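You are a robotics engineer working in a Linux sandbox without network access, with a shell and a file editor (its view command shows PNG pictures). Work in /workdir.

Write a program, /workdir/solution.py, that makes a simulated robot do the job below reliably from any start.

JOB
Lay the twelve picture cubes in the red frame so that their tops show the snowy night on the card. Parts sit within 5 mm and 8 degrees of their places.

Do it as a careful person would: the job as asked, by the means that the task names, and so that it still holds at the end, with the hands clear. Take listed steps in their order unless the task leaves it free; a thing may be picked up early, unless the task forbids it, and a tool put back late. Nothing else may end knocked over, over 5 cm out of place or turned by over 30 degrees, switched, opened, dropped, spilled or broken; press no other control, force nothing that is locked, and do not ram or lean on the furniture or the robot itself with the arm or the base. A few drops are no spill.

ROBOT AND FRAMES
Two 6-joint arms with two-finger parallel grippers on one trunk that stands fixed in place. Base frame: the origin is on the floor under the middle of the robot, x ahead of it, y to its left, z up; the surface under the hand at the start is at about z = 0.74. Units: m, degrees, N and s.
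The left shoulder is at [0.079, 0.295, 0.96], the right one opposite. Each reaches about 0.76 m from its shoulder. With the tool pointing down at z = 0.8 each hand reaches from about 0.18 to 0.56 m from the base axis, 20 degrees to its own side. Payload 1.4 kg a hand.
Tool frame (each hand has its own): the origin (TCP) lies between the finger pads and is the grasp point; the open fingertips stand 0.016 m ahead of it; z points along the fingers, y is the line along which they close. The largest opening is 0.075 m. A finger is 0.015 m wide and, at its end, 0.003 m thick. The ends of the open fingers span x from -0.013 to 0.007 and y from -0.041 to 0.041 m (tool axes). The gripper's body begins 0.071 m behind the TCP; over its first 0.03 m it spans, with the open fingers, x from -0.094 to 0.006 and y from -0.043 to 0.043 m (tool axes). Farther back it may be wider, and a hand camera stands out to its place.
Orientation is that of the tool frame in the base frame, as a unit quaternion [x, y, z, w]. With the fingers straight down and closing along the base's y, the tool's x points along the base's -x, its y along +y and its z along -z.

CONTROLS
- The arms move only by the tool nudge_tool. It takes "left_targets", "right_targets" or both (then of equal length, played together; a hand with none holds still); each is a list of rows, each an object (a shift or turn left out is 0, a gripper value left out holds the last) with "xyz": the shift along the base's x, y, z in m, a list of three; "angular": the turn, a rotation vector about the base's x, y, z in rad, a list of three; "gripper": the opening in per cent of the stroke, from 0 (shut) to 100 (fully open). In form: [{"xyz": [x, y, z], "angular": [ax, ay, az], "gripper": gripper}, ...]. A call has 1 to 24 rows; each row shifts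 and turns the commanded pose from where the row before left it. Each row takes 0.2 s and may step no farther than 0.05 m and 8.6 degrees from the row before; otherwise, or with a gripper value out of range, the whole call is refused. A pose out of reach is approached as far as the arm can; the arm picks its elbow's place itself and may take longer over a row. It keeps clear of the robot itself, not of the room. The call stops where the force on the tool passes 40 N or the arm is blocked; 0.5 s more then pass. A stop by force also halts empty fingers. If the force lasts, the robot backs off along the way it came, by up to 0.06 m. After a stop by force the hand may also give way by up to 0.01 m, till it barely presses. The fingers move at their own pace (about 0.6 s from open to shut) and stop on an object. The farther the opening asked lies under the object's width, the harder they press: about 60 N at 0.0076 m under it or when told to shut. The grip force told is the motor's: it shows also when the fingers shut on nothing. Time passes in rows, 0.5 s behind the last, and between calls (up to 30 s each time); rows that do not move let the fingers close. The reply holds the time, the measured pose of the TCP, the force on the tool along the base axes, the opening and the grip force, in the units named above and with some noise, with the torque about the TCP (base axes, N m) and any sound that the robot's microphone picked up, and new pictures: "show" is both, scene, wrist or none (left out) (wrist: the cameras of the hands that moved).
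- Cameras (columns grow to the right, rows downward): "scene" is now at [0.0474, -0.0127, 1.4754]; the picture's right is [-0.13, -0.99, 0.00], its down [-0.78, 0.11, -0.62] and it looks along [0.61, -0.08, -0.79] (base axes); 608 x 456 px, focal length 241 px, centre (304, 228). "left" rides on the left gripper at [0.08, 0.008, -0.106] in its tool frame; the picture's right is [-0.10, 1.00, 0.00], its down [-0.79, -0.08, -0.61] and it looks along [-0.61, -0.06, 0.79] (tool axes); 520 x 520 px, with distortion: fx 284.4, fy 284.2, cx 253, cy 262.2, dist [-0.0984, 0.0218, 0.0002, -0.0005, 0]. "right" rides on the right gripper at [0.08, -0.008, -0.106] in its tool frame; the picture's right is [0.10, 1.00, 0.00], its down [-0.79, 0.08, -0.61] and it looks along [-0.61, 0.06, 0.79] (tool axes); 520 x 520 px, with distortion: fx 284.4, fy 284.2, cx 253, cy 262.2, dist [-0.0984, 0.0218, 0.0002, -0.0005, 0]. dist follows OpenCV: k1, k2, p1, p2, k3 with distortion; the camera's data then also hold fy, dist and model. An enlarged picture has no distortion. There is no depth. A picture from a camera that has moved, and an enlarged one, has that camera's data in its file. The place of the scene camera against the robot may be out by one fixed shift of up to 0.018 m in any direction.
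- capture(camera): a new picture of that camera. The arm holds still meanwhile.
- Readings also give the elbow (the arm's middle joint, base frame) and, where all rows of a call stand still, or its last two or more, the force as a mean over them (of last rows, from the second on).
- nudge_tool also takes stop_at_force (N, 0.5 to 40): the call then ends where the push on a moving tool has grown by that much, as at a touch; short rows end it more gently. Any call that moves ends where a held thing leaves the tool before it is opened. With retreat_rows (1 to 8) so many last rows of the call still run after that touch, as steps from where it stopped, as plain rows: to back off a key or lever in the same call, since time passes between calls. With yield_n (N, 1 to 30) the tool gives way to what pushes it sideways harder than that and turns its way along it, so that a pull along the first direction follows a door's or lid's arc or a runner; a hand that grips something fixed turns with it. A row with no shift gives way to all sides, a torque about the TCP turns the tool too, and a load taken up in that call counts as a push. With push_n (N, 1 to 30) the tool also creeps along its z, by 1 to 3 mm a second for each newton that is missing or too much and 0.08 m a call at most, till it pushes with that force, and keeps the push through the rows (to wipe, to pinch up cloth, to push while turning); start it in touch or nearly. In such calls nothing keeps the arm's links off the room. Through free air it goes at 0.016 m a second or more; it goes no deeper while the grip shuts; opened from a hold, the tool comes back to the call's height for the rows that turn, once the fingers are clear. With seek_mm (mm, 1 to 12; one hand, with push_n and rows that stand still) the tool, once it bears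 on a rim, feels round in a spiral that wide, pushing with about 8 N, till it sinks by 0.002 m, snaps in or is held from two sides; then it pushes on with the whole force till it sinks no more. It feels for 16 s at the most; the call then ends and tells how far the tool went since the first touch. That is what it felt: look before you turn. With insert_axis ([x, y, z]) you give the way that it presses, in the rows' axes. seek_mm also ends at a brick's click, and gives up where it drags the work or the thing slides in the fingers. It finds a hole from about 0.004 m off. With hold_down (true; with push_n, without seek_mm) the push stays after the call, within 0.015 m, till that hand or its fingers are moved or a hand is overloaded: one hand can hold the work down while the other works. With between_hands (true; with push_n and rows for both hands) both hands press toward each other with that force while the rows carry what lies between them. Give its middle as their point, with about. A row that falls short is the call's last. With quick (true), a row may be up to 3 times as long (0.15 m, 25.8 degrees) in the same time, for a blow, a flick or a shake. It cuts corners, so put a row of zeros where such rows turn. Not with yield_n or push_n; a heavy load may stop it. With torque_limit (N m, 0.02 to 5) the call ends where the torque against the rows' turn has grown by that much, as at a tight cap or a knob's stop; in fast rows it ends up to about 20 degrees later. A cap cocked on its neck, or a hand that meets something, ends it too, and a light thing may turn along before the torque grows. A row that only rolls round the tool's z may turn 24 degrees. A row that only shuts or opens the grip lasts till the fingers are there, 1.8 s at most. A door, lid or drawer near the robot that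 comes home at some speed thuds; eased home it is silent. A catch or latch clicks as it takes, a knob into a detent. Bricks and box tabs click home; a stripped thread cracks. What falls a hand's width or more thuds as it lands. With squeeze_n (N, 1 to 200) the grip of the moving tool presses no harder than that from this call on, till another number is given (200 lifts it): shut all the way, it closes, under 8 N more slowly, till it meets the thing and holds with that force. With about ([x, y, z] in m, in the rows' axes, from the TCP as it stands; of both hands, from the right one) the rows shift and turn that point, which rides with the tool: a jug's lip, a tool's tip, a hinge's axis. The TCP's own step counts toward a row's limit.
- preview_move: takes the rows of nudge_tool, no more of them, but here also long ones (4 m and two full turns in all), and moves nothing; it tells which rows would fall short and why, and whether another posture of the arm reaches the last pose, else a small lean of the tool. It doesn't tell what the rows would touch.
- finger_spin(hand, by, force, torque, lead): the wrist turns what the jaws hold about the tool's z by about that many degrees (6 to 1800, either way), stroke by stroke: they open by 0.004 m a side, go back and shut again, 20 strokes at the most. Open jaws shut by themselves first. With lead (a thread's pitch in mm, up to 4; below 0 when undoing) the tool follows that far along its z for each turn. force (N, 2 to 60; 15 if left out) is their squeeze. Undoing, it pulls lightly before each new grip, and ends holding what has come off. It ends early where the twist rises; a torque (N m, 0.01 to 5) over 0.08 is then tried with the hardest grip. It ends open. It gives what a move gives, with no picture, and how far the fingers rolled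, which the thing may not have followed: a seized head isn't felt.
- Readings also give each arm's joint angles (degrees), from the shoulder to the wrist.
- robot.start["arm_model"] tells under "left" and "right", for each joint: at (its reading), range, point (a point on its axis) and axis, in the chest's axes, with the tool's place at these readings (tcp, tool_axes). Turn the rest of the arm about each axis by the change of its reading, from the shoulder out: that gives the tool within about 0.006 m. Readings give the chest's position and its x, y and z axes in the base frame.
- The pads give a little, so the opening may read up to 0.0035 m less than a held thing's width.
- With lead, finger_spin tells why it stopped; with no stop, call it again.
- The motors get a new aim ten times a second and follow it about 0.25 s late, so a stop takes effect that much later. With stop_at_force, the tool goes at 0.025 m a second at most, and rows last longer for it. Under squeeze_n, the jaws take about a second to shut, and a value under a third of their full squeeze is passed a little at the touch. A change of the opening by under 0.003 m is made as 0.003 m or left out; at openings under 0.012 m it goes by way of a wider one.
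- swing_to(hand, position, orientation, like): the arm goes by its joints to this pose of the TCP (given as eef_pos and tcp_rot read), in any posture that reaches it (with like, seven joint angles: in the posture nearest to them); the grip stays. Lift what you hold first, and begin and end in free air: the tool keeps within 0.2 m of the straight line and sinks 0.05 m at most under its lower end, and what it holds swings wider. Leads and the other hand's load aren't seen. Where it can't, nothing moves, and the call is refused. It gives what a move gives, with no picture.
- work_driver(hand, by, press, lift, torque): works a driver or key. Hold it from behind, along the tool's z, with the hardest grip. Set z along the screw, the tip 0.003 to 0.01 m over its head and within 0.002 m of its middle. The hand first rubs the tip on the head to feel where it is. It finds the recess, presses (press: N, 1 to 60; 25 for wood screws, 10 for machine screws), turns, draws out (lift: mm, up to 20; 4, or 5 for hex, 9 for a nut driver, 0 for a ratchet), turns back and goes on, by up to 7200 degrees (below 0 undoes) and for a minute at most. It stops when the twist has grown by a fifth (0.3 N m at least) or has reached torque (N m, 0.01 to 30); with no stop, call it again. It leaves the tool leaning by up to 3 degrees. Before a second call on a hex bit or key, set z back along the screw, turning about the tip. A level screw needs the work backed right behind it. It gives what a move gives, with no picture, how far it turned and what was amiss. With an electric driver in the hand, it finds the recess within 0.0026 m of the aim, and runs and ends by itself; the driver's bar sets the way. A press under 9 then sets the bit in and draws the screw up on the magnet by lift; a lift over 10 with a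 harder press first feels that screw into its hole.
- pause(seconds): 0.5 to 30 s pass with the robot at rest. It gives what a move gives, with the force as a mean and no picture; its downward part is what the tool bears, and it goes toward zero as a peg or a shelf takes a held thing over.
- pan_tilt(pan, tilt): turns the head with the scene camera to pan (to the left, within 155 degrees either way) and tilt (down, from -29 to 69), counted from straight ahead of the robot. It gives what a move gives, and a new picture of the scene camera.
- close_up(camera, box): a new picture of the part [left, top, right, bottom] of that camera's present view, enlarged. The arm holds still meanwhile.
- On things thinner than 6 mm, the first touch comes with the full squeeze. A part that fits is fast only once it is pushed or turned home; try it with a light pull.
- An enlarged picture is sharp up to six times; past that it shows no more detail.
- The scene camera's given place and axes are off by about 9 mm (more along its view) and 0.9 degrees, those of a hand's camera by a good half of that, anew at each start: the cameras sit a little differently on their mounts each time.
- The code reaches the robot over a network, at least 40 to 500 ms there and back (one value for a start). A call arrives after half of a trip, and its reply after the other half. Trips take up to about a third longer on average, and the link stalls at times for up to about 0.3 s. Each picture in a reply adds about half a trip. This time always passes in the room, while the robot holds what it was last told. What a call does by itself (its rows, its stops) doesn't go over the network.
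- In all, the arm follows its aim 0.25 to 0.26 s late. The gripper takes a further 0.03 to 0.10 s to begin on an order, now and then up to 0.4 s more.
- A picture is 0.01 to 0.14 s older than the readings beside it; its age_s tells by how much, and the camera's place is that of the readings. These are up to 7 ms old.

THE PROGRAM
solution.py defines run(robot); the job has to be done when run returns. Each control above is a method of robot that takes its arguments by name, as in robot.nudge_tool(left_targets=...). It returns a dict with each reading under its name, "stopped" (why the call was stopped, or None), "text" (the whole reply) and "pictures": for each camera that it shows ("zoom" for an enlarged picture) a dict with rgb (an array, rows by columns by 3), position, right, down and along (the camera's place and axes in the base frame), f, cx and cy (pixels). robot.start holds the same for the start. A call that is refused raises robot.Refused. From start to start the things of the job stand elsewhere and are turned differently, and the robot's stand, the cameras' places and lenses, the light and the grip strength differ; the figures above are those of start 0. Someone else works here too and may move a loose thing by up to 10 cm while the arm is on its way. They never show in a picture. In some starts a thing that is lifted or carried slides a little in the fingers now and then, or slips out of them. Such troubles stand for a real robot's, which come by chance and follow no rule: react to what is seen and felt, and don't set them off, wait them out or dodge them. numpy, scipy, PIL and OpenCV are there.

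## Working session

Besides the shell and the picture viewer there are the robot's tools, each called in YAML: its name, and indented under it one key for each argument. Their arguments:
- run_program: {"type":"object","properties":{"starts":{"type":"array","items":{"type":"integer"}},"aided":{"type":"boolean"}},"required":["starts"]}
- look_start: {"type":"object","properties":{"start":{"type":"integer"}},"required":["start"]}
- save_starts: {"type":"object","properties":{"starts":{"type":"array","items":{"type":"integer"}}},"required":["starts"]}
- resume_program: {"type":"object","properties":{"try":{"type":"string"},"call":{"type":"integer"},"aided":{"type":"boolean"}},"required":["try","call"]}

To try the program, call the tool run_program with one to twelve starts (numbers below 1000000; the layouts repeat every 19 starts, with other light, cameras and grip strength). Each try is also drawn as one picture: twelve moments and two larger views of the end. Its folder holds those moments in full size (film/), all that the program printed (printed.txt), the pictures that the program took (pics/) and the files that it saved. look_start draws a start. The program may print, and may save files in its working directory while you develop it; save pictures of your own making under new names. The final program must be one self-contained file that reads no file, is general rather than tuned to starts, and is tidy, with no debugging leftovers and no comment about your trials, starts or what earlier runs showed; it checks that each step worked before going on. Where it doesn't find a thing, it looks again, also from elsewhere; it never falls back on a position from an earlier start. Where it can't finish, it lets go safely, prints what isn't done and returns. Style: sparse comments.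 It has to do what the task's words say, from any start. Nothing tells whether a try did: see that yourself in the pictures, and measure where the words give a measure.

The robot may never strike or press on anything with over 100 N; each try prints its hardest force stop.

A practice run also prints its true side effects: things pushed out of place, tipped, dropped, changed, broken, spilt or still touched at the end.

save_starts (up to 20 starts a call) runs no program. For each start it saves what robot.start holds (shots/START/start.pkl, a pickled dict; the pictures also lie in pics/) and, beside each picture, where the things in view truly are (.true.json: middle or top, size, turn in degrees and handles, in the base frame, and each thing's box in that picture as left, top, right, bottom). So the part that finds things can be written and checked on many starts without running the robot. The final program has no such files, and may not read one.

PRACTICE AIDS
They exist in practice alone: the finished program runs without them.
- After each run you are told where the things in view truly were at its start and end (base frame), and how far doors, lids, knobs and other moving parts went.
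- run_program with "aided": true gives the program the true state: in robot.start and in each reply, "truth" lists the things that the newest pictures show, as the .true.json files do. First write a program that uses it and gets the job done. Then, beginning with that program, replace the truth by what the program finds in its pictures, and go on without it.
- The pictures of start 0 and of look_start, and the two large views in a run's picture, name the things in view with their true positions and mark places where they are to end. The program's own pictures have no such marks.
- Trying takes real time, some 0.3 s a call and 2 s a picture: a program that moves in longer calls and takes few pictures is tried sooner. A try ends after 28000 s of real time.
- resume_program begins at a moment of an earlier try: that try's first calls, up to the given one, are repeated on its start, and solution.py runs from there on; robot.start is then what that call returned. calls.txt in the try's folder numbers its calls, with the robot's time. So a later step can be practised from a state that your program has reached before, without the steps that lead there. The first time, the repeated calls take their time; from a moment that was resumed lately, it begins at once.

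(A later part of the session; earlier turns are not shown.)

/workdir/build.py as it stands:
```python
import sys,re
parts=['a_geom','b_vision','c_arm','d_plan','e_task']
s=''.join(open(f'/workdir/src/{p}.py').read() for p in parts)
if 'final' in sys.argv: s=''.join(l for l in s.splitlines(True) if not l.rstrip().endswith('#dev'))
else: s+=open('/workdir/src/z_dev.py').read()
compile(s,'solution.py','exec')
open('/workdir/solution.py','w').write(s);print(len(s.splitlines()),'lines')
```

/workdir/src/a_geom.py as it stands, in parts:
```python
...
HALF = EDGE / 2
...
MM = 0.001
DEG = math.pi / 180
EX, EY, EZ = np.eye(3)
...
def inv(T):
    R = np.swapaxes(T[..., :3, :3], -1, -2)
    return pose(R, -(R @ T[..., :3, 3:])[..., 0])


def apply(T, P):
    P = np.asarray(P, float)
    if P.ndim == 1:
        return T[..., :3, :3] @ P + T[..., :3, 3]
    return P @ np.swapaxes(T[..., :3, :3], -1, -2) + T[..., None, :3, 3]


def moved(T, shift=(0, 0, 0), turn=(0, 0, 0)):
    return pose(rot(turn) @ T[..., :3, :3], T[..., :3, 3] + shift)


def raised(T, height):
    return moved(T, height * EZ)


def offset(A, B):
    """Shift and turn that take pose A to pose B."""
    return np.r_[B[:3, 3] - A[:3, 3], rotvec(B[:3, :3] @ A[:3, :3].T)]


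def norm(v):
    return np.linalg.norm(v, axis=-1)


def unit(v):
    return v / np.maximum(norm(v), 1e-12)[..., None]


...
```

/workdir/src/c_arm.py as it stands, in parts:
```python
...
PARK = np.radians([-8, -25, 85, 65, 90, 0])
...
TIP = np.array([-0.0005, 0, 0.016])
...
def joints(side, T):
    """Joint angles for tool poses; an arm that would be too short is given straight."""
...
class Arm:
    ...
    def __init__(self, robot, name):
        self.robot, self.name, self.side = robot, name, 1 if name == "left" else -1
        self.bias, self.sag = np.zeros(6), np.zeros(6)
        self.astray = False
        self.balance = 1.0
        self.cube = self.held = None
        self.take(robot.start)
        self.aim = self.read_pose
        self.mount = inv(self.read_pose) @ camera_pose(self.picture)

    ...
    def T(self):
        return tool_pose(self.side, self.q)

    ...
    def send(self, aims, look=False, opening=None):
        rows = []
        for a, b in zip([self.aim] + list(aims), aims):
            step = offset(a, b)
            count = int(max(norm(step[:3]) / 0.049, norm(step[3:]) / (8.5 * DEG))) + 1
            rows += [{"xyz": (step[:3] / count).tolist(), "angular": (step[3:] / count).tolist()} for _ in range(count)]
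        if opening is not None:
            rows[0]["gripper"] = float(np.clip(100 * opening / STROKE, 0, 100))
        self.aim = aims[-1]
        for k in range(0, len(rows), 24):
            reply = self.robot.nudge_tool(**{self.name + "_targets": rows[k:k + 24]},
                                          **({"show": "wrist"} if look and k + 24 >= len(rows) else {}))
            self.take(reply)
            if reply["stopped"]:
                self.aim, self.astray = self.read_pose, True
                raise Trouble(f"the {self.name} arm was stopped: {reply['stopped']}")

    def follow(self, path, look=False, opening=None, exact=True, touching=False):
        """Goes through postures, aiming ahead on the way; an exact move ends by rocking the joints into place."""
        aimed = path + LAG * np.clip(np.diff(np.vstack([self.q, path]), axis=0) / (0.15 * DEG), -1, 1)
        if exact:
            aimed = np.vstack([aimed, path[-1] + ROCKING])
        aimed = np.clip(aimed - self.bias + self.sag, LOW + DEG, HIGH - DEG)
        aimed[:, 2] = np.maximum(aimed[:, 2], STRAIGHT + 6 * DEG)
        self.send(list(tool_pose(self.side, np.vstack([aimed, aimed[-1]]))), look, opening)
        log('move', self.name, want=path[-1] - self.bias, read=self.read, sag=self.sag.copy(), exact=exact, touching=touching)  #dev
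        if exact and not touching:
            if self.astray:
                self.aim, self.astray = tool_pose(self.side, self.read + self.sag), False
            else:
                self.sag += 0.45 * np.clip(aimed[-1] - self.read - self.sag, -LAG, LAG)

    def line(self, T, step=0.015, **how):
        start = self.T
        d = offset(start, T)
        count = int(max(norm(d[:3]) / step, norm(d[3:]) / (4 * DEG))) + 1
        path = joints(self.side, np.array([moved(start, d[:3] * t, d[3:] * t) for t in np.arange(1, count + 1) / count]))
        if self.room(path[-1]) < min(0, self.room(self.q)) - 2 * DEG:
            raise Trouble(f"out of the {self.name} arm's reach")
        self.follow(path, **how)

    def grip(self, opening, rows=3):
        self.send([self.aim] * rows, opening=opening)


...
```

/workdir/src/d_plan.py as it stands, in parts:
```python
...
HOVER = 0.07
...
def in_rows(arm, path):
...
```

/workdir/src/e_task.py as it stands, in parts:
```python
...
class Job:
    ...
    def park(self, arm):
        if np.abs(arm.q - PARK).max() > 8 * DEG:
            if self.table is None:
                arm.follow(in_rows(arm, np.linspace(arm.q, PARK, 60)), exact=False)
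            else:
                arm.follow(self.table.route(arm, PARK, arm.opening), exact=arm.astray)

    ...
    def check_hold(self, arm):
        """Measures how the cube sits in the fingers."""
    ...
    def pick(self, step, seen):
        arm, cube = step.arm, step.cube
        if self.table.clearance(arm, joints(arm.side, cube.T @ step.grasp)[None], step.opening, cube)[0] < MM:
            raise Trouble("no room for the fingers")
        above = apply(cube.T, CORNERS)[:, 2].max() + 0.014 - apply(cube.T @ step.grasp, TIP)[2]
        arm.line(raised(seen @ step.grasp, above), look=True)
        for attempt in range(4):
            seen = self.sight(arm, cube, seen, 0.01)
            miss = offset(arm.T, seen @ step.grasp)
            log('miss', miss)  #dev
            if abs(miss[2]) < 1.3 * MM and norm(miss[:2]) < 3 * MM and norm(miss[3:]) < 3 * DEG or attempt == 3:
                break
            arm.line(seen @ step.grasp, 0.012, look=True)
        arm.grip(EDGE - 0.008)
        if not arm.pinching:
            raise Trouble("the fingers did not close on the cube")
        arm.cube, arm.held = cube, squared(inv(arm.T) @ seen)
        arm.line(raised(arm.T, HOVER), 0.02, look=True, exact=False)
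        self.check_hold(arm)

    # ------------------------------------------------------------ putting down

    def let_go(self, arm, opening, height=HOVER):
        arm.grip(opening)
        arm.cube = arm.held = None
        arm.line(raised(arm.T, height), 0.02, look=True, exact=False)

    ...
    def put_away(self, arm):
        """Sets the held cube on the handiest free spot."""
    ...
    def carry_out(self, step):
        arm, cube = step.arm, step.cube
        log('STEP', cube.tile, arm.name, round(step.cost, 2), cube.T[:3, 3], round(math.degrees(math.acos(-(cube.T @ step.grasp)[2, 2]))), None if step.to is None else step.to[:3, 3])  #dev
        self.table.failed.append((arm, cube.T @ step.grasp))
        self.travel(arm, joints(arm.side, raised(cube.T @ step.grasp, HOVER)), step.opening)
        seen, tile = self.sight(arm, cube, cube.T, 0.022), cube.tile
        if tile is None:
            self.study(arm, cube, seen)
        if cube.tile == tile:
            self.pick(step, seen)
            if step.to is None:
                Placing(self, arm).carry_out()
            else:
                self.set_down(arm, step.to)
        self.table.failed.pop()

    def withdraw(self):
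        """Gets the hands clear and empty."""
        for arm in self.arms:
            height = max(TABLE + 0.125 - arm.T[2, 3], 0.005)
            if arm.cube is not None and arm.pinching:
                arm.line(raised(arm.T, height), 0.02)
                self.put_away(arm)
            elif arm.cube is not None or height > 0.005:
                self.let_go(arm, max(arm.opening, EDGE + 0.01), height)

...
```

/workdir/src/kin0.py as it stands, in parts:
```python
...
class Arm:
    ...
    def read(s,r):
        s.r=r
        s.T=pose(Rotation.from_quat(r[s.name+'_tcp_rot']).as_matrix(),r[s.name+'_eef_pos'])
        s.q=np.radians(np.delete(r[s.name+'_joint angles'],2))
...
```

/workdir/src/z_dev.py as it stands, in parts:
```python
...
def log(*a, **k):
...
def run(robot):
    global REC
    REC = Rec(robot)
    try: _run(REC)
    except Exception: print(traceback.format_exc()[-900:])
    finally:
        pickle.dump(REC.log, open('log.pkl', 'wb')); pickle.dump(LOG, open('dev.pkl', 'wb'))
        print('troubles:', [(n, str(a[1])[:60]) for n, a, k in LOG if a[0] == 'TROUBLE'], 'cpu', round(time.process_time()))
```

```bash
cd /workdir && python3 - <<'E'
p='src/c_arm.py';s=open(p).read()
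s=s.replace('''        self.bias, self.sag = np.zeros(6), np.zeros(6)
        self.astray = False
''','''        self.bias = np.zeros(6)
''')
s=s.replace("self.aim, self.astray = self.read_pose, True","self.aim = self.read_pose")
s=s.replace("aimed - self.bias + self.sag,","aimed - self.bias,")
a=s.index("        log('move'");b=s.index("    def line(")
s=s[:a]+'''        log('move', self.name, want=path[-1] - self.bias, read=self.read, exact=exact, touching=touching)  #dev
        if exact and not touching:
            # What is left now is sag, which the next moves allow for.
            left = offset(self.aim, self.read_pose)
            left *= 0.5 / max(1, norm(left[:3]) / 0.008, norm(left[3:]) / (2 * DEG))
            self.aim = moved(self.aim, left[:3], left[3:])

'''+s[b:]
s=s.replace('''    def grip(self''','''    def lift(self, height):
        """Goes up, and back toward the shoulder if the arm would be too short."""
        back = unit(((0.06, 0.3 * self.side, 0) - self.T[:3, 3]) * (1, 1, 0))
        ends = np.array([moved(self.T, height * EZ + d * back) for d in (0, 0.005, 0.01, 0.02, 0.04, -0.02, -0.04)])
        room = np.minimum(self.room(joints(self.side, ends)), 2 * DEG)
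        self.line(ends[room.argmax()], 0.02, look=True, exact=False)

    def grip(self''')
open(p,'w').write(s)

p='src/e_task.py';s=open(p).read()
s=s.replace("arm.follow(in_rows(arm, np.linspace(arm.q, PARK, 60)), exact=False)","arm.follow(in_rows(arm, np.linspace(arm.q, PARK, 60)))")
s=s.replace(", exact=arm.astray)",")")
s=s.replace("arm.line(raised(arm.T, HOVER), 0.02, look=True, exact=False)","arm.lift(HOVER)")
s=s.replace("arm.line(raised(arm.T, height), 0.02, look=True, exact=False)","arm.lift(height)")
s=s.replace("arm.line(raised(arm.T, height), 0.02)","arm.lift(height)")
s=s.replace('''            if step.to is None:
                Placing''','''            if np.abs(apply(inv(arm.held), TIP)).max() > HALF - 3.5 * MM:
                log('SLID')  #dev
                self.put_away(arm)
            elif step.to is None:
                Placing''')
s=s.replace("        self.check_hold(arm)\n\n    # -","        log('lifted')  #dev\n        self.check_hold(arm)\n\n    # -")
open(p,'w').write(s)
p='src/z_dev.py';s=open(p).read()
s=s.replace("str(a[1])[:60]","(str(a[1]).split('): ')[-1])[:34]")
open(p,'w').write(s)
E
python3 build.py
```

```text
1659 lines
```

run_program:
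  starts: [95,96,98,99,101,102,103,106,107,112]
  aided: true

```text
start 95: the program ran to its end; ended at 873 s after 334 calls; force stops 0; side effects: none; picture: runs/009_start95/film.png
truly, at the start (base frame, m): red cube frame middle [0.394, -0.054, 0.752], turned -89.0 degrees; picture cube middle [0.526, -0.029, 0.76], turned 120.0 degrees; picture cube middle [0.455, -0.434, 0.76], turned -73.0 degrees; picture cube middle [0.416, 0.149, 0.76], turned -86.0 degrees; picture cube middle [0.503, 0.337, 0.76], turned -42.0 degrees; picture cube middle [0.593, -0.194, 0.76], turned -134.0 degrees; picture cube middle [0.386, 0.24, 0.76], turned 44.0 degrees; picture cube middle [0.607, -0.512, 0.76], turned 158.0 degrees; picture cube middle [0.505, -0.285, 0.76], turned -71.0 degrees; picture cube middle [0.519, 0.173, 0.76], turned -72.0 degrees; picture cube middle [0.712, 0.179, 0.76], turned 144.0 degrees; picture cube middle [0.425, -0.214, 0.76], turned 63.0 degrees; picture cube middle [0.554, -0.107, 0.76], turned -86.0 degrees
truly, at the end (base frame, m): red cube frame middle [0.394, -0.054, 0.752], turned -89.0 degrees; picture cube middle [0.435, 0.005, 0.769], turned -89.0 degrees; picture cube middle [0.435, -0.036, 0.769], turned -89.0 degrees; picture cube middle [0.436, -0.076, 0.769], turned -89.0 degrees; picture cube middle [0.436, -0.116, 0.769], turned -89.0 degrees; picture cube middle [0.395, 0.004, 0.769], turned -89.0 degrees; picture cube middle [0.395, -0.036, 0.769], turned -89.0 degrees; picture cube middle [0.396, -0.076, 0.769], turned -89.0 degrees; picture cube middle [0.396, -0.116, 0.769], turned -89.0 degrees; picture cube middle [0.355, 0.004, 0.769], turned -89.0 degrees; picture cube middle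 [0.355, -0.036, 0.769], turned -89.0 degrees; picture cube middle [0.355, -0.077, 0.769], turned -89.0 degrees; picture cube middle [0.355, -0.117, 0.769], turned -89.0 degrees
seated 12 of 12
troubles: [(141, 'a cube is not where it was')] cpu 24

start 96: the program ran to its end; ended at 1252 s after 426 calls; force stops 0; side effects: none; picture: runs/009_start96/film.png
truly, at the start (base frame, m): red cube frame middle [0.422, -0.089, 0.752], turned -4.0 degrees; picture cube middle [0.415, 0.038, 0.76], turned -115.0 degrees; picture cube middle [0.415, -0.372, 0.76], turned -99.0 degrees; picture cube middle [0.67, -0.072, 0.76], turned 122.0 degrees; picture cube middle [0.377, 0.313, 0.76], turned -6.0 degrees; picture cube middle [0.34, -0.31, 0.76], turned 5.0 degrees; picture cube middle [0.49, 0.059, 0.76], turned 161.0 degrees; picture cube middle [0.548, -0.273, 0.76], turned 4.0 degrees; picture cube middle [0.535, -0.384, 0.76], turned -93.0 degrees; picture cube middle [0.641, 0.117, 0.76], turned -96.0 degrees; picture cube middle [0.515, 0.229, 0.76], turned 149.0 degrees; picture cube middle [0.422, -0.23, 0.76], turned -143.0 degrees; picture cube middle [0.585, -0.184, 0.76], turned -12.0 degrees
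truly, at the end (base frame, m): red cube frame middle [0.422, -0.089, 0.752], turned -4.0 degrees; picture cube middle [0.366, -0.045, 0.769], turned -4.0 degrees; picture cube middle [0.406, -0.048, 0.769], turned -4.0 degrees; picture cube middle [0.446, -0.052, 0.769], turned -4.0 degrees; picture cube middle [0.486, -0.055, 0.769], turned -4.0 degrees; picture cube middle [0.363, -0.086, 0.769], turned -4.0 degrees; picture cube middle [0.403, -0.089, 0.769], turned -4.0 degrees; picture cube middle [0.443, -0.092, 0.769], turned -4.0 degrees; picture cube middle [0.483, -0.095, 0.769], turned -4.0 degrees; picture cube middle [0.36, -0.125, 0.769], turned -4.0 degrees; picture cube middle [0.4, -0.129, 0.769], turned -4.0 degrees; picture cube middle [0.44, -0.132, 0.769], turned -4.0 degrees; picture cube middle [0.48, -0.135, 0.769], turned -4.0 degrees
seated 12 of 12
troubles: [(50, 'the held thing left the tool; the '), (81, 'a cube is not where it was')] cpu 39

start 98: the program ran to its end; ended at 937 s after 329 calls; force stops 0; side effects: none; picture: runs/009_start98/film.png
truly, at the start (base frame, m): red cube frame middle [0.392, -0.102, 0.752], turned 124.0 degrees; picture cube middle [0.408, 0.303, 0.76], turned 26.0 degrees; picture cube middle [0.299, -0.34, 0.76], turned -120.0 degrees; picture cube middle [0.659, 0.154, 0.76], turned 48.0 degrees; picture cube middle [0.449, 0.07, 0.76], turned 53.0 degrees; picture cube middle [0.42, -0.266, 0.76], turned 66.0 degrees; picture cube middle [0.308, 0.108, 0.76], turned -22.0 degrees; picture cube middle [0.564, -0.377, 0.76], turned 138.0 degrees; picture cube middle [0.372, -0.356, 0.76], turned -108.0 degrees; picture cube middle [0.462, 0.203, 0.76], turned -96.0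 degrees; picture cube middle [0.574, 0.107, 0.76], turned -140.0 degrees; picture cube middle [0.231, -0.162, 0.76], turned -127.0 degrees; picture cube middle [0.528, -0.277, 0.76], turned 107.0 degrees
truly, at the end (base frame, m): red cube frame middle [0.392, -0.102, 0.752], turned 124.0 degrees; picture cube middle [0.395, -0.175, 0.769], turned 124.0 degrees; picture cube middle [0.372, -0.142, 0.769], turned 124.0 degrees; picture cube middle [0.35, -0.108, 0.769], turned 124.0 degrees; picture cube middle [0.327, -0.075, 0.769], turned 124.0 degrees; picture cube middle [0.428, -0.152, 0.769], turned 124.0 degrees; picture cube middle [0.406, -0.119, 0.769], turned 124.0 degrees; picture cube middle [0.383, -0.086, 0.769], turned 124.0 degrees; picture cube middle [0.361, -0.052, 0.769], turned 124.0 degrees; picture cube middle [0.461, -0.129, 0.769], turned 124.0 degrees; picture cube middle [0.439, -0.096, 0.769], turned 124.0 degrees; picture cube middle [0.416, -0.063, 0.769], turned 124.0 degrees; picture cube middle [0.392, -0.028, 0.769], turned 124.0 degrees
seated 12 of 12
troubles: [(124, 'a cube is not where it was')] cpu 23

start 99: the program ran to its end; ended at 531 s after 274 calls; force stops 0; side effects: none; picture: runs/009_start99/film.png
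truly, at the start (base frame, m): red cube frame middle [0.483, -0.101, 0.752], turned 35.0 degrees; picture cube middle [0.548, 0.172, 0.76], turned 6.0 degrees; picture cube middle [0.488, -0.465, 0.76], turned -93.0 degrees; picture cube middle [0.342, 0.243, 0.76], turned 50.0 degrees; picture cube middle [0.463, 0.064, 0.76], turned 115.0 degrees; picture cube middle [0.25, -0.268, 0.76], turned 14.0 degrees; picture cube middle [0.502, 0.366, 0.76], turned 165.0 degrees; picture cube middle [0.544, -0.553, 0.76], turned 42.0 degrees; picture cube middle [0.327, -0.293, 0.76], turned -75.0 degrees; picture cube middle [0.347, 0.098, 0.76], turned -111.0 degrees; picture cube middle [0.65, 0.153, 0.76], turned -74.0 degrees; picture cube middle [0.639, -0.4, 0.76], turned -83.0 degrees; picture cube middle [0.478, -0.294, 0.76], turned 57.0 degrees
truly, at the end (base frame, m): red cube frame middle [0.483, -0.101, 0.752], turned 35.0 degrees; picture cube middle [0.548, 0.172, 0.76], turned 6.0 degrees; picture cube middle [0.488, -0.465, 0.76], turned -93.0 degrees; picture cube middle [0.342, 0.243, 0.76], turned 50.0 degrees; picture cube middle [0.463, 0.064, 0.76], turned 115.0 degrees; picture cube middle [0.25, -0.268, 0.76], turned 14.0 degrees; picture cube middle [0.502, 0.366, 0.76], turned 165.0 degrees; picture cube middle [0.544, -0.553, 0.76], turned 42.0 degrees; picture cube middle [0.327, -0.293, 0.76], turned -75.0 degrees; picture cube middle [0.457, -0.168, 0.769], turned 35.0 degrees; picture cube middle [0.491, -0.146, 0.769], turned 35.0 degrees; picture cube middle [0.524, -0.123, 0.769], turned 35.0 degrees; picture cube middle [0.557, -0.1, 0.769], turned 35.0 degrees
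seated 4 of 12
troubles: [(135, 'the fingers did not close on the c'), (152, 'a cube is not where it was'), (167, 'a cube is not where it was'), (182, 'a cube is not where it was'), (198, 'a cube is not where it was'), (214, 'a cube is not where it was'), (229, 'a cube is not where it was'), (244, 'a cube is not where it was'), (259, 'a cube is not where it was'), (274, 'a cube is not where it was')] cpu 32

start 101: the program ran to its end; ended at 1337 s after 421 calls; force stops 0; side effects: none; picture: runs/009_start101/film.png
truly, at the start (base frame, m): red cube frame middle [0.34, -0.195, 0.752], turned 165.0 degrees; picture cube middle [0.572, 0.236, 0.76], turned 2.0 degrees; picture cube middle [0.337, -0.427, 0.76], turned -58.0 degrees; picture cube middle [0.458, 0.219, 0.76], turned -121.0 degrees; picture cube middle [0.583, 0.165, 0.76], turned -113.0 degrees; picture cube middle [0.396, -0.541, 0.76], turned 153.0 degrees; picture cube middle [0.5, -0.068, 0.76], turned 3.0 degrees; picture cube middle [0.53, -0.303, 0.76], turned -5.0 degrees; picture cube middle [0.503, -0.433, 0.76], turned -122.0 degrees; picture cube middle [0.364, -0.037, 0.76], turned -133.0 degrees; picture cube middle [0.612, -0.003, 0.76], turned 0.0 degrees; picture cube middle [0.532, -0.227, 0.76], turned -156.0 degrees; picture cube middle [0.564, -0.095, 0.76], turned -100.0 degrees; picture card middle [0.744, -0.225, 0.855], turned -73.0 degrees
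truly, at the end (base frame, m): red cube frame middle [0.34, -0.195, 0.752], turned 165.0 degrees; picture cube middle [0.389, -0.251, 0.769], turned 165.0 degrees; picture cube middle [0.35, -0.241, 0.769], turned 165.0 degrees; picture cube middle [0.311, -0.23, 0.769], turned 165.0 degrees; picture cube middle [0.273, -0.22, 0.769], turned 165.0 degrees; picture cube middle [0.399, -0.213, 0.769], turned 165.0 degrees; picture cube middle [0.361, -0.202, 0.769], turned 165.0 degrees; picture cube middle [0.322, -0.192, 0.769], turned 165.0 degrees; picture cube middle [0.283, -0.181, 0.769], turned 165.0 degrees; picture cube middle [0.41, -0.174, 0.769], turned 165.0 degrees; picture cube middle [0.371, -0.163, 0.769], turned 165.0 degrees; picture cube middle [0.333, -0.152, 0.769], turned 165.0 degrees; picture cube middle [0.294, -0.142, 0.769], turned 165.0 degrees
seated 12 of 12
troubles: [(36, 'a cube is not where it was'), (252, 'the held thing left the tool; the ')] cpu 37

start 102: the program ran to its end; ended at 17 s after 15 calls; force stops 0; side effects: none; picture: runs/009_start102/film.png
truly, at the start (base frame, m): red cube frame middle [0.503, -0.201, 0.752], turned -176.0 degrees; picture cube middle [0.429, 0.163, 0.76], turned -165.0 degrees; picture cube middle [0.449, -0.569, 0.76], turned -101.0 degrees; picture cube middle [0.531, -0.074, 0.76], turned -32.0 degrees; picture cube middle [0.536, 0.124, 0.76], turned -75.0 degrees; picture cube middle [0.612, -0.544, 0.76], turned -24.0 degrees; picture cube middle [0.351, -0.045, 0.76], turned 96.0 degrees; picture cube middle [0.315, -0.302, 0.76], turned -90.0 degrees; picture cube middle [0.349, -0.387, 0.76], turned -64.0 degrees; picture cube middle [0.539, 0.0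, 0.76], turned -113.0 degrees; picture cube middle [0.465, 0.023, 0.76], turned -69.0 degrees; picture cube middle [0.626, -0.402, 0.76], turned 110.0 degrees; picture cube middle [0.481, -0.427, 0.76], turned -92.0 degrees
truly, at the end (base frame, m): red cube frame middle [0.503, -0.201, 0.752], turned -176.0 degrees; picture cube middle [0.429, 0.163, 0.76], turned -165.0 degrees; picture cube middle [0.449, -0.569, 0.76], turned -101.0 degrees; picture cube middle [0.531, -0.074, 0.76], turned -32.0 degrees; picture cube middle [0.536, 0.124, 0.76], turned -75.0 degrees; picture cube middle [0.612, -0.544, 0.76], turned -24.0 degrees; picture cube middle [0.351, -0.045, 0.76], turned 96.0 degrees; picture cube middle [0.315, -0.302, 0.76], turned -90.0 degrees; picture cube middle [0.349, -0.387, 0.76], turned -64.0 degrees; picture cube middle [0.539, 0.0, 0.76], turned -113.0 degrees; picture cube middle [0.465, 0.023, 0.76], turned -69.0 degrees; picture cube middle [0.626, -0.402, 0.76], turned 110.0 degrees; picture cube middle [0.481, -0.427, 0.76], turned -92.0 degrees
Traceback (most recent call last):
  File "solution.py", line 1655, in run
    try: _run(REC)
         ~~~~^^^^^
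  File "solution.py", line 1625, in run
    Job(robot).work()
    ~~~~~~~~~~~~~~~^^
  File "solution.py", line 1469, in work
    self.calibrate()
    ~~~~~~~~~~~~~~^^
  File "solution.py", line 1290, in calibrate
    for q in self.viewpoints(arm, 6):
             ~~~~~~~~~~~~~~~^^^^^^^^
  File "solution.py", line 1263, in viewpoints
    raise Trouble(f"the {arm.name} hand can't get a view of the frame")
<run_path>.Trouble: the left hand can't get a view of the frame

troubles: [] cpu 2

start 103: the program ran to its end; ended at 264 s after 192 calls; force stops 0; side effects: none; picture: runs/009_start103/film.png
truly, at the start (base frame, m): red cube frame middle [0.487, -0.003, 0.752], turned -80.0 degrees; picture cube middle [0.552, 0.153, 0.76], turned 130.0 degrees; picture cube middle [0.528, -0.286, 0.76], turned -91.0 degrees; picture cube middle [0.363, 0.178, 0.76], turned -165.0 degrees; picture cube middle [0.518, 0.371, 0.76], turned -159.0 degrees; picture cube middle [0.398, -0.441, 0.76], turned 23.0 degrees; picture cube middle [0.462, 0.173, 0.76], turned 157.0 degrees; picture cube middle [0.624, -0.382, 0.76], turned 11.0 degrees; picture cube middle [0.395, -0.287, 0.76], turned -103.0 degrees; picture cube middle [0.336, 0.251, 0.76], turned -69.0 degrees; picture cube middle [0.555, 0.255, 0.76], turned -97.0 degrees; picture cube middle [0.57, -0.158, 0.76], turned -114.0 degrees; picture cube middle [0.593, -0.258, 0.76], turned 103.0 degrees
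truly, at the end (base frame, m): red cube frame middle [0.441, -0.024, 0.752], turned -80.0 degrees; picture cube middle [0.552, 0.153, 0.76], turned 130.0 degrees; picture cube middle [0.528, -0.286, 0.76], turned -91.0 degrees; picture cube middle [0.363, 0.178, 0.76], turned -165.0 degrees; picture cube middle [0.518, 0.371, 0.76], turned -159.0 degrees; picture cube middle [0.398, -0.441, 0.76], turned 23.0 degrees; picture cube middle [0.462, 0.173, 0.76], turned 157.0 degrees; picture cube middle [0.624, -0.382, 0.76], turned 11.0 degrees; picture cube middle [0.395, -0.287, 0.76], turned -103.0 degrees; picture cube middle [0.336, 0.251, 0.76], turned -69.0 degrees; picture cube middle [0.555, 0.255, 0.76], turned -97.0 degrees; picture cube middle [0.57, -0.158, 0.76], turned -114.0 degrees; picture cube middle [0.593, -0.258, 0.76], turned 103.0 degrees
seated 0 of 12
troubles: [(34, 'a cube is not where it was'), (51, 'a cube is not where it was'), (69, 'a cube is not where it was'), (87, 'a cube is not where it was'), (104, 'a cube is not where it was'), (121, 'a cube is not where it was'), (139, 'a cube is not where it was'), (157, 'a cube is not where it was'), (175, 'a cube is not where it was'), (192, 'a cube is not where it was')] cpu 26

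start 106: the program ran to its end; ended at 1073 s after 391 calls; force stops 0; side effects: none; picture: runs/009_start106/film.png
truly, at the start (base frame, m): red cube frame middle [0.466, -0.036, 0.752], turned -92.0 degrees; picture cube middle [0.585, 0.489, 0.76], turned -118.0 degrees; picture cube middle [0.448, -0.292, 0.76], turned -114.0 degrees; picture cube middle [0.446, 0.435, 0.76], turned 175.0 degrees; picture cube middle [0.569, 0.249, 0.76], turned 82.0 degrees; picture cube middle [0.625, -0.094, 0.76], turned 99.0 degrees; picture cube middle [0.333, 0.354, 0.76], turned 126.0 degrees; picture cube middle [0.383, -0.19, 0.76], turned 68.0 degrees; picture cube middle [0.543, -0.223, 0.76], turned -111.0 degrees; picture cube middle [0.42, 0.199, 0.76], turned -59.0 degrees; picture cube middle [0.44, 0.335, 0.76], turned 93.0 degrees; picture cube middle [0.628, 0.072, 0.76], turned 110.0 degrees; picture cube middle [0.522, -0.395, 0.76], turned 176.0 degrees
truly, at the end (base frame, m): red cube frame middle [0.466, -0.036, 0.752], turned -92.0 degrees; picture cube middle [0.51, 0.021, 0.769], turned -92.0 degrees; picture cube middle [0.508, -0.019, 0.769], turned -92.0 degrees; picture cube middle [0.507, -0.059, 0.769], turned -92.0 degrees; picture cube middle [0.506, -0.099, 0.769], turned -92.0 degrees; picture cube middle [0.47, 0.023, 0.769], turned -92.0 degrees; picture cube middle [0.468, -0.017, 0.769], turned -92.0 degrees; picture cube middle [0.467, -0.057, 0.769], turned -92.0 degrees; picture cube middle [0.466, -0.097, 0.769], turned -92.0 degrees; picture cube middle [0.43, 0.024, 0.769], turned -92.0 degrees; picture cube middle [0.428, -0.016, 0.769], turned -92.0 degrees; picture cube middle [0.426,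 -0.056, 0.769], turned -92.0 degrees; picture cube middle [0.425, -0.096, 0.769], turned -92.0 degrees
seated 12 of 12
troubles: [(261, 'a cube is not where it was')] cpu 31

start 107: the program ran to its end; ended at 1230 s after 458 calls; force stops 0; side effects: none; picture: runs/009_start107/film.png
truly, at the start (base frame, m): red cube frame middle [0.489, 0.065, 0.752], turned -172.0 degrees; picture cube middle [0.601, 0.198, 0.76], turned -66.0 degrees; picture cube middle [0.35, -0.223, 0.76], turned -61.0 degrees; picture cube middle [0.513, 0.395, 0.76], turned -164.0 degrees; picture cube middle [0.651, 0.306, 0.76], turned 123.0 degrees; picture cube middle [0.567, -0.142, 0.76], turned -98.0 degrees; picture cube middle [0.512, 0.237, 0.76], turned -47.0 degrees; picture cube middle [0.705, -0.323, 0.76], turned 130.0 degrees; picture cube middle [0.527, -0.245, 0.76], turned -61.0 degrees; picture cube middle [0.421, 0.331, 0.76], turned -64.0 degrees; picture cube middle [0.339, 0.179, 0.76], turned 152.0 degrees; picture cube middle [0.324, 0.012, 0.76], turned 52.0 degrees; picture cube middle [0.513, -0.346, 0.76], turned -70.0 degrees
truly, at the end (base frame, m): red cube frame middle [0.49, 0.065, 0.752], turned -171.0 degrees; picture cube middle [0.557, 0.034, 0.769], turned -171.0 degrees; picture cube middle [0.518, 0.027, 0.769], turned -171.0 degrees; picture cube middle [0.478, 0.021, 0.769], turned -171.0 degrees; picture cube middle [0.438, 0.017, 0.769], turned -171.0 degrees; picture cube middle [0.551, 0.073, 0.769], turned -171.0 degrees; picture cube middle [0.511, 0.067, 0.769], turned -171.0 degrees; picture cube middle [0.705, -0.323, 0.76], turned 130.0 degrees; picture cube middle [0.527, -0.245, 0.76],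 turned -61.0 degrees; picture cube middle [0.545, 0.113, 0.769], turned -171.0 degrees; picture cube middle [0.504, 0.107, 0.769], turned -172.0 degrees; picture cube middle [0.324, 0.012, 0.76], turned 52.0 degrees; picture cube middle [0.513, -0.346, 0.76], turned -70.0 degrees; picture card middle [0.811, 0.062, 0.855], turned -77.0 degrees
seated 8 of 12
troubles: [(54, 'a cube is not where it was'), (310, "out of the right arm's reach"), (329, "out of the right arm's reach"), (348, 'a cube is not where it was'), (366, "out of the right arm's reach"), (384, "out of the right arm's reach"), (402, "out of the right arm's reach"), (420, "out of the right arm's reach"), (440, 'a cube is not where it was'), (458, "out of the right arm's reach")] cpu 44

start 112: the program ran to its end; ended at 945 s after 359 calls; force stops 0; side effects: none; picture: runs/009_start112/film.png
truly, at the start (base frame, m): red cube frame middle [0.542, -0.118, 0.752], turned 94.0 degrees; picture cube middle [0.469, 0.1, 0.76], turned 120.0 degrees; picture cube middle [0.421, -0.407, 0.76], turned -76.0 degrees; picture cube middle [0.546, 0.076, 0.76], turned -150.0 degrees; picture cube middle [0.639, 0.157, 0.76], turned 111.0 degrees; picture cube middle [0.408, -0.145, 0.76], turned 86.0 degrees; picture cube middle [0.399, -0.062, 0.76], turned 95.0 degrees; picture cube middle [0.652, -0.443, 0.76], turned 80.0 degrees; picture cube middle [0.5, -0.29, 0.76], turned -58.0 degrees; picture cube middle [0.502, 0.198, 0.76], turned -63.0 degrees; picture cube middle [0.636, 0.338, 0.76], turned -86.0 degrees; picture cube middle [0.752, -0.28, 0.76], turned -122.0 degrees; picture cube middle [0.288, -0.18, 0.76], turned -40.0 degrees
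truly, at the end (base frame, m): red cube frame middle [0.542, -0.118, 0.752], turned 94.0 degrees; picture cube middle [0.507, -0.182, 0.769], turned 94.0 degrees; picture cube middle [0.505, -0.142, 0.769], turned 94.0 degrees; picture cube middle [0.502, -0.102, 0.769], turned 94.0 degrees; picture cube middle [0.499, -0.062, 0.769], turned 94.0 degrees; picture cube middle [0.547, -0.18, 0.769], turned 94.0 degrees; picture cube middle [0.545, -0.14, 0.769], turned 94.0 degrees; picture cube middle [0.542, -0.1, 0.769], turned 94.0 degrees; picture cube middle [0.54, -0.059, 0.769], turned 94.0 degrees; picture cube middle [0.587, -0.177, 0.769], turned 94.0 degrees; picture cube middle [0.585, -0.137, 0.769], turned 94.0 degrees; picture cube middle [0.582, -0.097, 0.769], turned 94.0 degrees; picture cube middle [0.58, -0.057, 0.769], turned 94.0 degrees
seated 12 of 12
troubles: [(91, 'a cube is not where it was')] cpu 32
```

```bash
cd /workdir; echo 103; awk '$1>=15 && $1<=54' runs/009_start103/dev.txt | cut -c1-230 | grep -v '^ '; echo 99; awk '$1>=29 && $1<=29 || $1>=126 && $1<=170' runs/009_start99/dev.txt | grep -v '   in\|^ ' | cut -c1-250; echo 107;  awk '$1>=300 && $1<=350' runs/009_start107/dev.txt | grep -v '   in\|^ ' | cut -c1-250
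```

```text
103
15 cubes [(2, [0.402, 0.183]), (5, [0.502, 0.177]), (3, [0.56, 0.376]), (0, [0.592, 0.156]), (4, [0.433, -0.436]), (11, [0.629, -0.255]), (10, [0.608, -0.155]), (9, [0.596, 0.259]), (6, [0.66, -0.378]), (1, [0.565, -0.283]), (7, [
17 frame 0.7 [-84.8 -24.5   1.8   0.3  -1.7   0.4]
18 frame 0.75 [-3.5  3.3 -8.7 -0.9 -2.3  0.1]
19 frame 0.77 [ 3.   2.1 -0.4  0.2 -0.4  0.3]
20 frame 0.79 [-3.1  2.6  1.2  0.2  0.2  0.2]
21 frame 0.79 [ 0.7 -0.7 -0.   0.1  0.1  0.4]
22 frame 0.97 [ 0.3  0.2  1.2 -0.1  0.6  0.4]
26 frame 0.72 [-19.9 -19.2  -9.7   0.4   1.6   0.6]
27 frame 0.8 [ 4.6 -3.5  1.8  1.2 -1.4  1. ]
28 frame 0.91 [ 2.8 -5.   1.5  0.2  0.   0.3]
29 frame 0.94 [-1.5 -3.7 -0.1  0.4  0.6  0.1]
30 frame 0.95 [1.  1.3 0.7 0.4 0.2 0. ]
31 frame 0.77 [-0.  -1.4  0.4  0.4  0.2 -0.1]
31 calib [-0.0819 -0.0257  0.0036] [-0.8  0.4  0.  -0.3 -1.6 -1.1] [ 0.0017  0.0039 -0.0027  0.0002  0.0012  0.0005] [ 0.   0.5 -0.5  0.5  1.8  2.5] [ 0.0046 -0.0012 -0.009   0.0097 -0.0054  0.0005] 
31 STEP 3 left 1.64 [0.5 0.4 0.8] 0 [0.3 0.  0.8]
34 sight 3 0.31 0.04 0.84 [21.2 13.9 -0.1  0.  -0.1  5.3]
34 TROUBLE a cube is not where it was
49 frame 0.91 [-46.  -21.1  -0.8  -0.   -0.2  -0.2]
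49 cubes [(2, [0.319, 0.157]), (3, [0.477, 0.35]), (5, [0.419, 0.151]), (4, [0.352, -0.462]), (0, [0.509, 0.131]), (11, [0.549, -0.28]), (10, [0.527, -0.181]), (9, [0.513, 0.234]), (6, [0.579, -0.403]), (1, [0.484, -0.308]), (7, [
49 survey seated [] 12
49 STEP 3 left 1.51 [0.5 0.4 0.8] 0 [ 0.4 -0.   0.8]
51 sight 3 0.12 0.04 0.89 [ 20.8   8.5  -0.   -0.    0.  -11.9]
51 TROUBLE a cube is not where it was
99
29 frame 0.76 [ 1.1  7.  -0.6  1.1  0.4 -0. ]
126 hold 8 0.9 0.71 0.0387 [-0.004   0.      0.0275] [-0.  -0.   0.1  0.   0.   0. ]
126 frame 0.91 [-0.5  0.  -0.   0.   0.1 -0. ]
126   at [-0.1741 -0.142 ] 18.3 [ 0.0384 -0.0226  0.0862]
128 frame 0.86 [0.3 0.4 0.3 0.1 0.  0. ]
128 PLACED 8 0.79 0.88 [-0.   0.4 -0.8 -0.5 -0.  -0.1]
128 STEP 7 right 4.15 [ 0.3 -0.3  0.8] 40 [ 0.4 -0.2  0.8]
130 sight 7 0.96 0.94 0.73 [-0.3 -1.5 -2.1 -0.4  0.4 -0.3]
131 sight 7 0.98 0.94 0.75 [-0.4  0.4  0.1 -0.2  0.3  0. ]
131 miss [ -1.2  -2.  -66.7  -0.7   0.3  -0.4]
132 sight 7 0.98 0.94 0.76 [ 0.2 -1.2 -0.2 -0.1  0.  -0.2]
132 miss [  3.3  -2.3 -65.   -0.8  -0.6  -0.5]
133 sight 7 0.92 0.94 0.77 [-0.2 -0.   0.  -0.   0.1 -0. ]
133 miss [  8.5  -0.2 -63.1  -0.8  -2.1  -0.3]
134 sight 7 0.93 0.94 0.79 [-0.1  0.8  0.  -0.   0.   0.2]
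134 miss [ 16.6   0.  -62.4  -0.6  -3.2   0.3]
135 TROUBLE the fingers did not close on the cube
150 frame 0.92 [ 2.1 -0.5 -0.  -0.  -0.  -0.1]
150 cubes [(4, [0.245, -0.27]), (3, [0.457, 0.063]), (5, [0.494, 0.366]), (2, [0.335, 0.242]), (0, [0.541, 0.172]), (1, [0.485, -0.468]), (6, [0.542, -0.555]), (7, [0.323, -0.295])]
150 survey seated [8, 9, 10, 11] 12
150 STEP 7 right 4.8 [ 0.3 -0.3  0.8] 0 [ 0.4 -0.2  0.8]
152 sight 7 0.0 0.0 0.25 [0. 0. 0. 0. 0. 0.]
152 TROUBLE a cube is not where it was
165 frame 0.92 [ 0.  -0.1 -0.  -0.1 -0.  -0. ]
165 cubes [(4, [0.245, -0.27]), (3, [0.457, 0.063]), (2, [0.335, 0.242]), (5, [0.495, 0.366]), (0, [0.541, 0.172]), (1, [0.485, -0.468]), (6, [0.542, -0.555]), (7, [0.323, -0.295])]
165 survey seated [8, 9, 10, 11] 12
165 STEP 7 right 4.81 [ 0.3 -0.3  0.8] 0 [ 0.4 -0.2  0.8]
167 sight 7 0.0 0.0 0.25 [0. 0. 0. 0. 0. 0.]
167 TROUBLE a cube is not where it was
107
300 hold 3 0.96 0.76 0.0389 [0.0014 0.     0.026 ] [ 0.   0.  -0.1 -0.  -0.1  0. ]
300 frame 0.84 [ 0.6  0.4  0.4 -0.   0.   0.1]
300   at [1.8 4.9] 26.1 [-0.1816 -0.1763  0.123 ]
300   go [0.6 3. ] 10.5
301 hold 3 0.88 0.75 0.0389 [0.0017 0.0001 0.0258] [ 0.3  0.1 -0.2 -0.1  0.4 -0. ]
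301 frame 0.87 [-0.7 -0.1 -0.3 -0.  -0.  -0.1]
301   at [0.9 4. ] 11.5 [-0.0527 -0.5276  0.2283]
301   go [-0.3 -0.3] 10.5
302 hold 3 0.91 0.76 0.0389 [0.0016 0.0001 0.0259] [-0.1  0.   0.1 -0.2 -0.1  0. ]
302 frame 0.88 [-0.2 -0.5  0.1 -0.1 -0.   0.1]
302   at [0.9 1.2] 10.3 [-0.1639 -0.0572  0.0329]
302   go [-0.3 -0.3] 10.5
303 hold 3 0.89 0.75 0.0389 [0.0017 0.0001 0.0258] [ 0.1 -0.  -0.1  0.1  0.1 -0. ]
303 frame 0.88 [ 0.1 -0.1  0.  -0.  -0.  -0.1]
303   at [1. 2.] 10.7 [ 0.0897 -0.3058  0.1492]
303   go [-0.3 -0.3] 10.5
304 hold 3 0.9 0.76 0.0389 [0.0017 0.0001 0.0258] [ 0.  0. -0. -0.  0. -0.]
304 frame 0.88 [ 0.1  0.6 -0.  -0.1 -0.   0.1]
304   at [0.9 1.6] 10.5 [-0.0854 -0.23   -0.0538]
306 frame 0.88 [ 0.6 -0.5  0.5 -0.  -0.  -0.1]
306 PLACED 3 0.97 0.99 [-0.3  1.4  0.1 -0.1  0.4 -0.2]
306 STEP 6 right 7.1 [ 0.7 -0.3  0.8] 55 None
310 sight 6 0.87 0.98 0.39 [12.7  6.2  1.6  0.1 -0.   0.2]
310 TROUBLE out of the right arm's reach
326 frame 0.95 [-0.1  0.7  0.  -0.1 -0.  -0.1]
326 cubes [(10, [0.325, 0.025]), (11, [0.526, -0.328]), (6, [0.717, -0.3]), (7, [0.537, -0.227])]
326 survey seated [0, 1, 2, 3, 4, 5, 8, 9] 12
326 STEP 6 right 8.6 [ 0.7 -0.3  0.8] 55 None
328 sight 6 0.88 0.98 0.42 [11.8  4.4  1.   0.  -0.1 -0.1]
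329 sight 6 0.71 0.0 0.1 [ 3.  -0.8  0.   0.3  0.1 10.5]
329 miss [  3.3  -2.8 -18.8   0.2  -0.   10.6]
329 TROUBLE out of the right arm's reach
345 frame 0.95 [ 0. -0. -0. -0. -0. -0.]
345 cubes [(11, [0.526, -0.328]), (10, [0.325, 0.025]), (6, [0.717, -0.3]), (7, [0.537, -0.227])]
345 survey seated [0, 1, 2, 3, 4, 5, 8, 9] 12
345 STEP 6 right 10.1 [ 0.7 -0.3  0.8] 55 None
347 sight 6 0.88 0.98 0.4 [11.8  5.9  1.4  0.1  0.   0.2]
348 sight 6 0.47 0.0 -0.01 [-4.6  2.3 -0.4 -0.2 -0.2 -6.1]
348 TROUBLE a cube is not where it was
```

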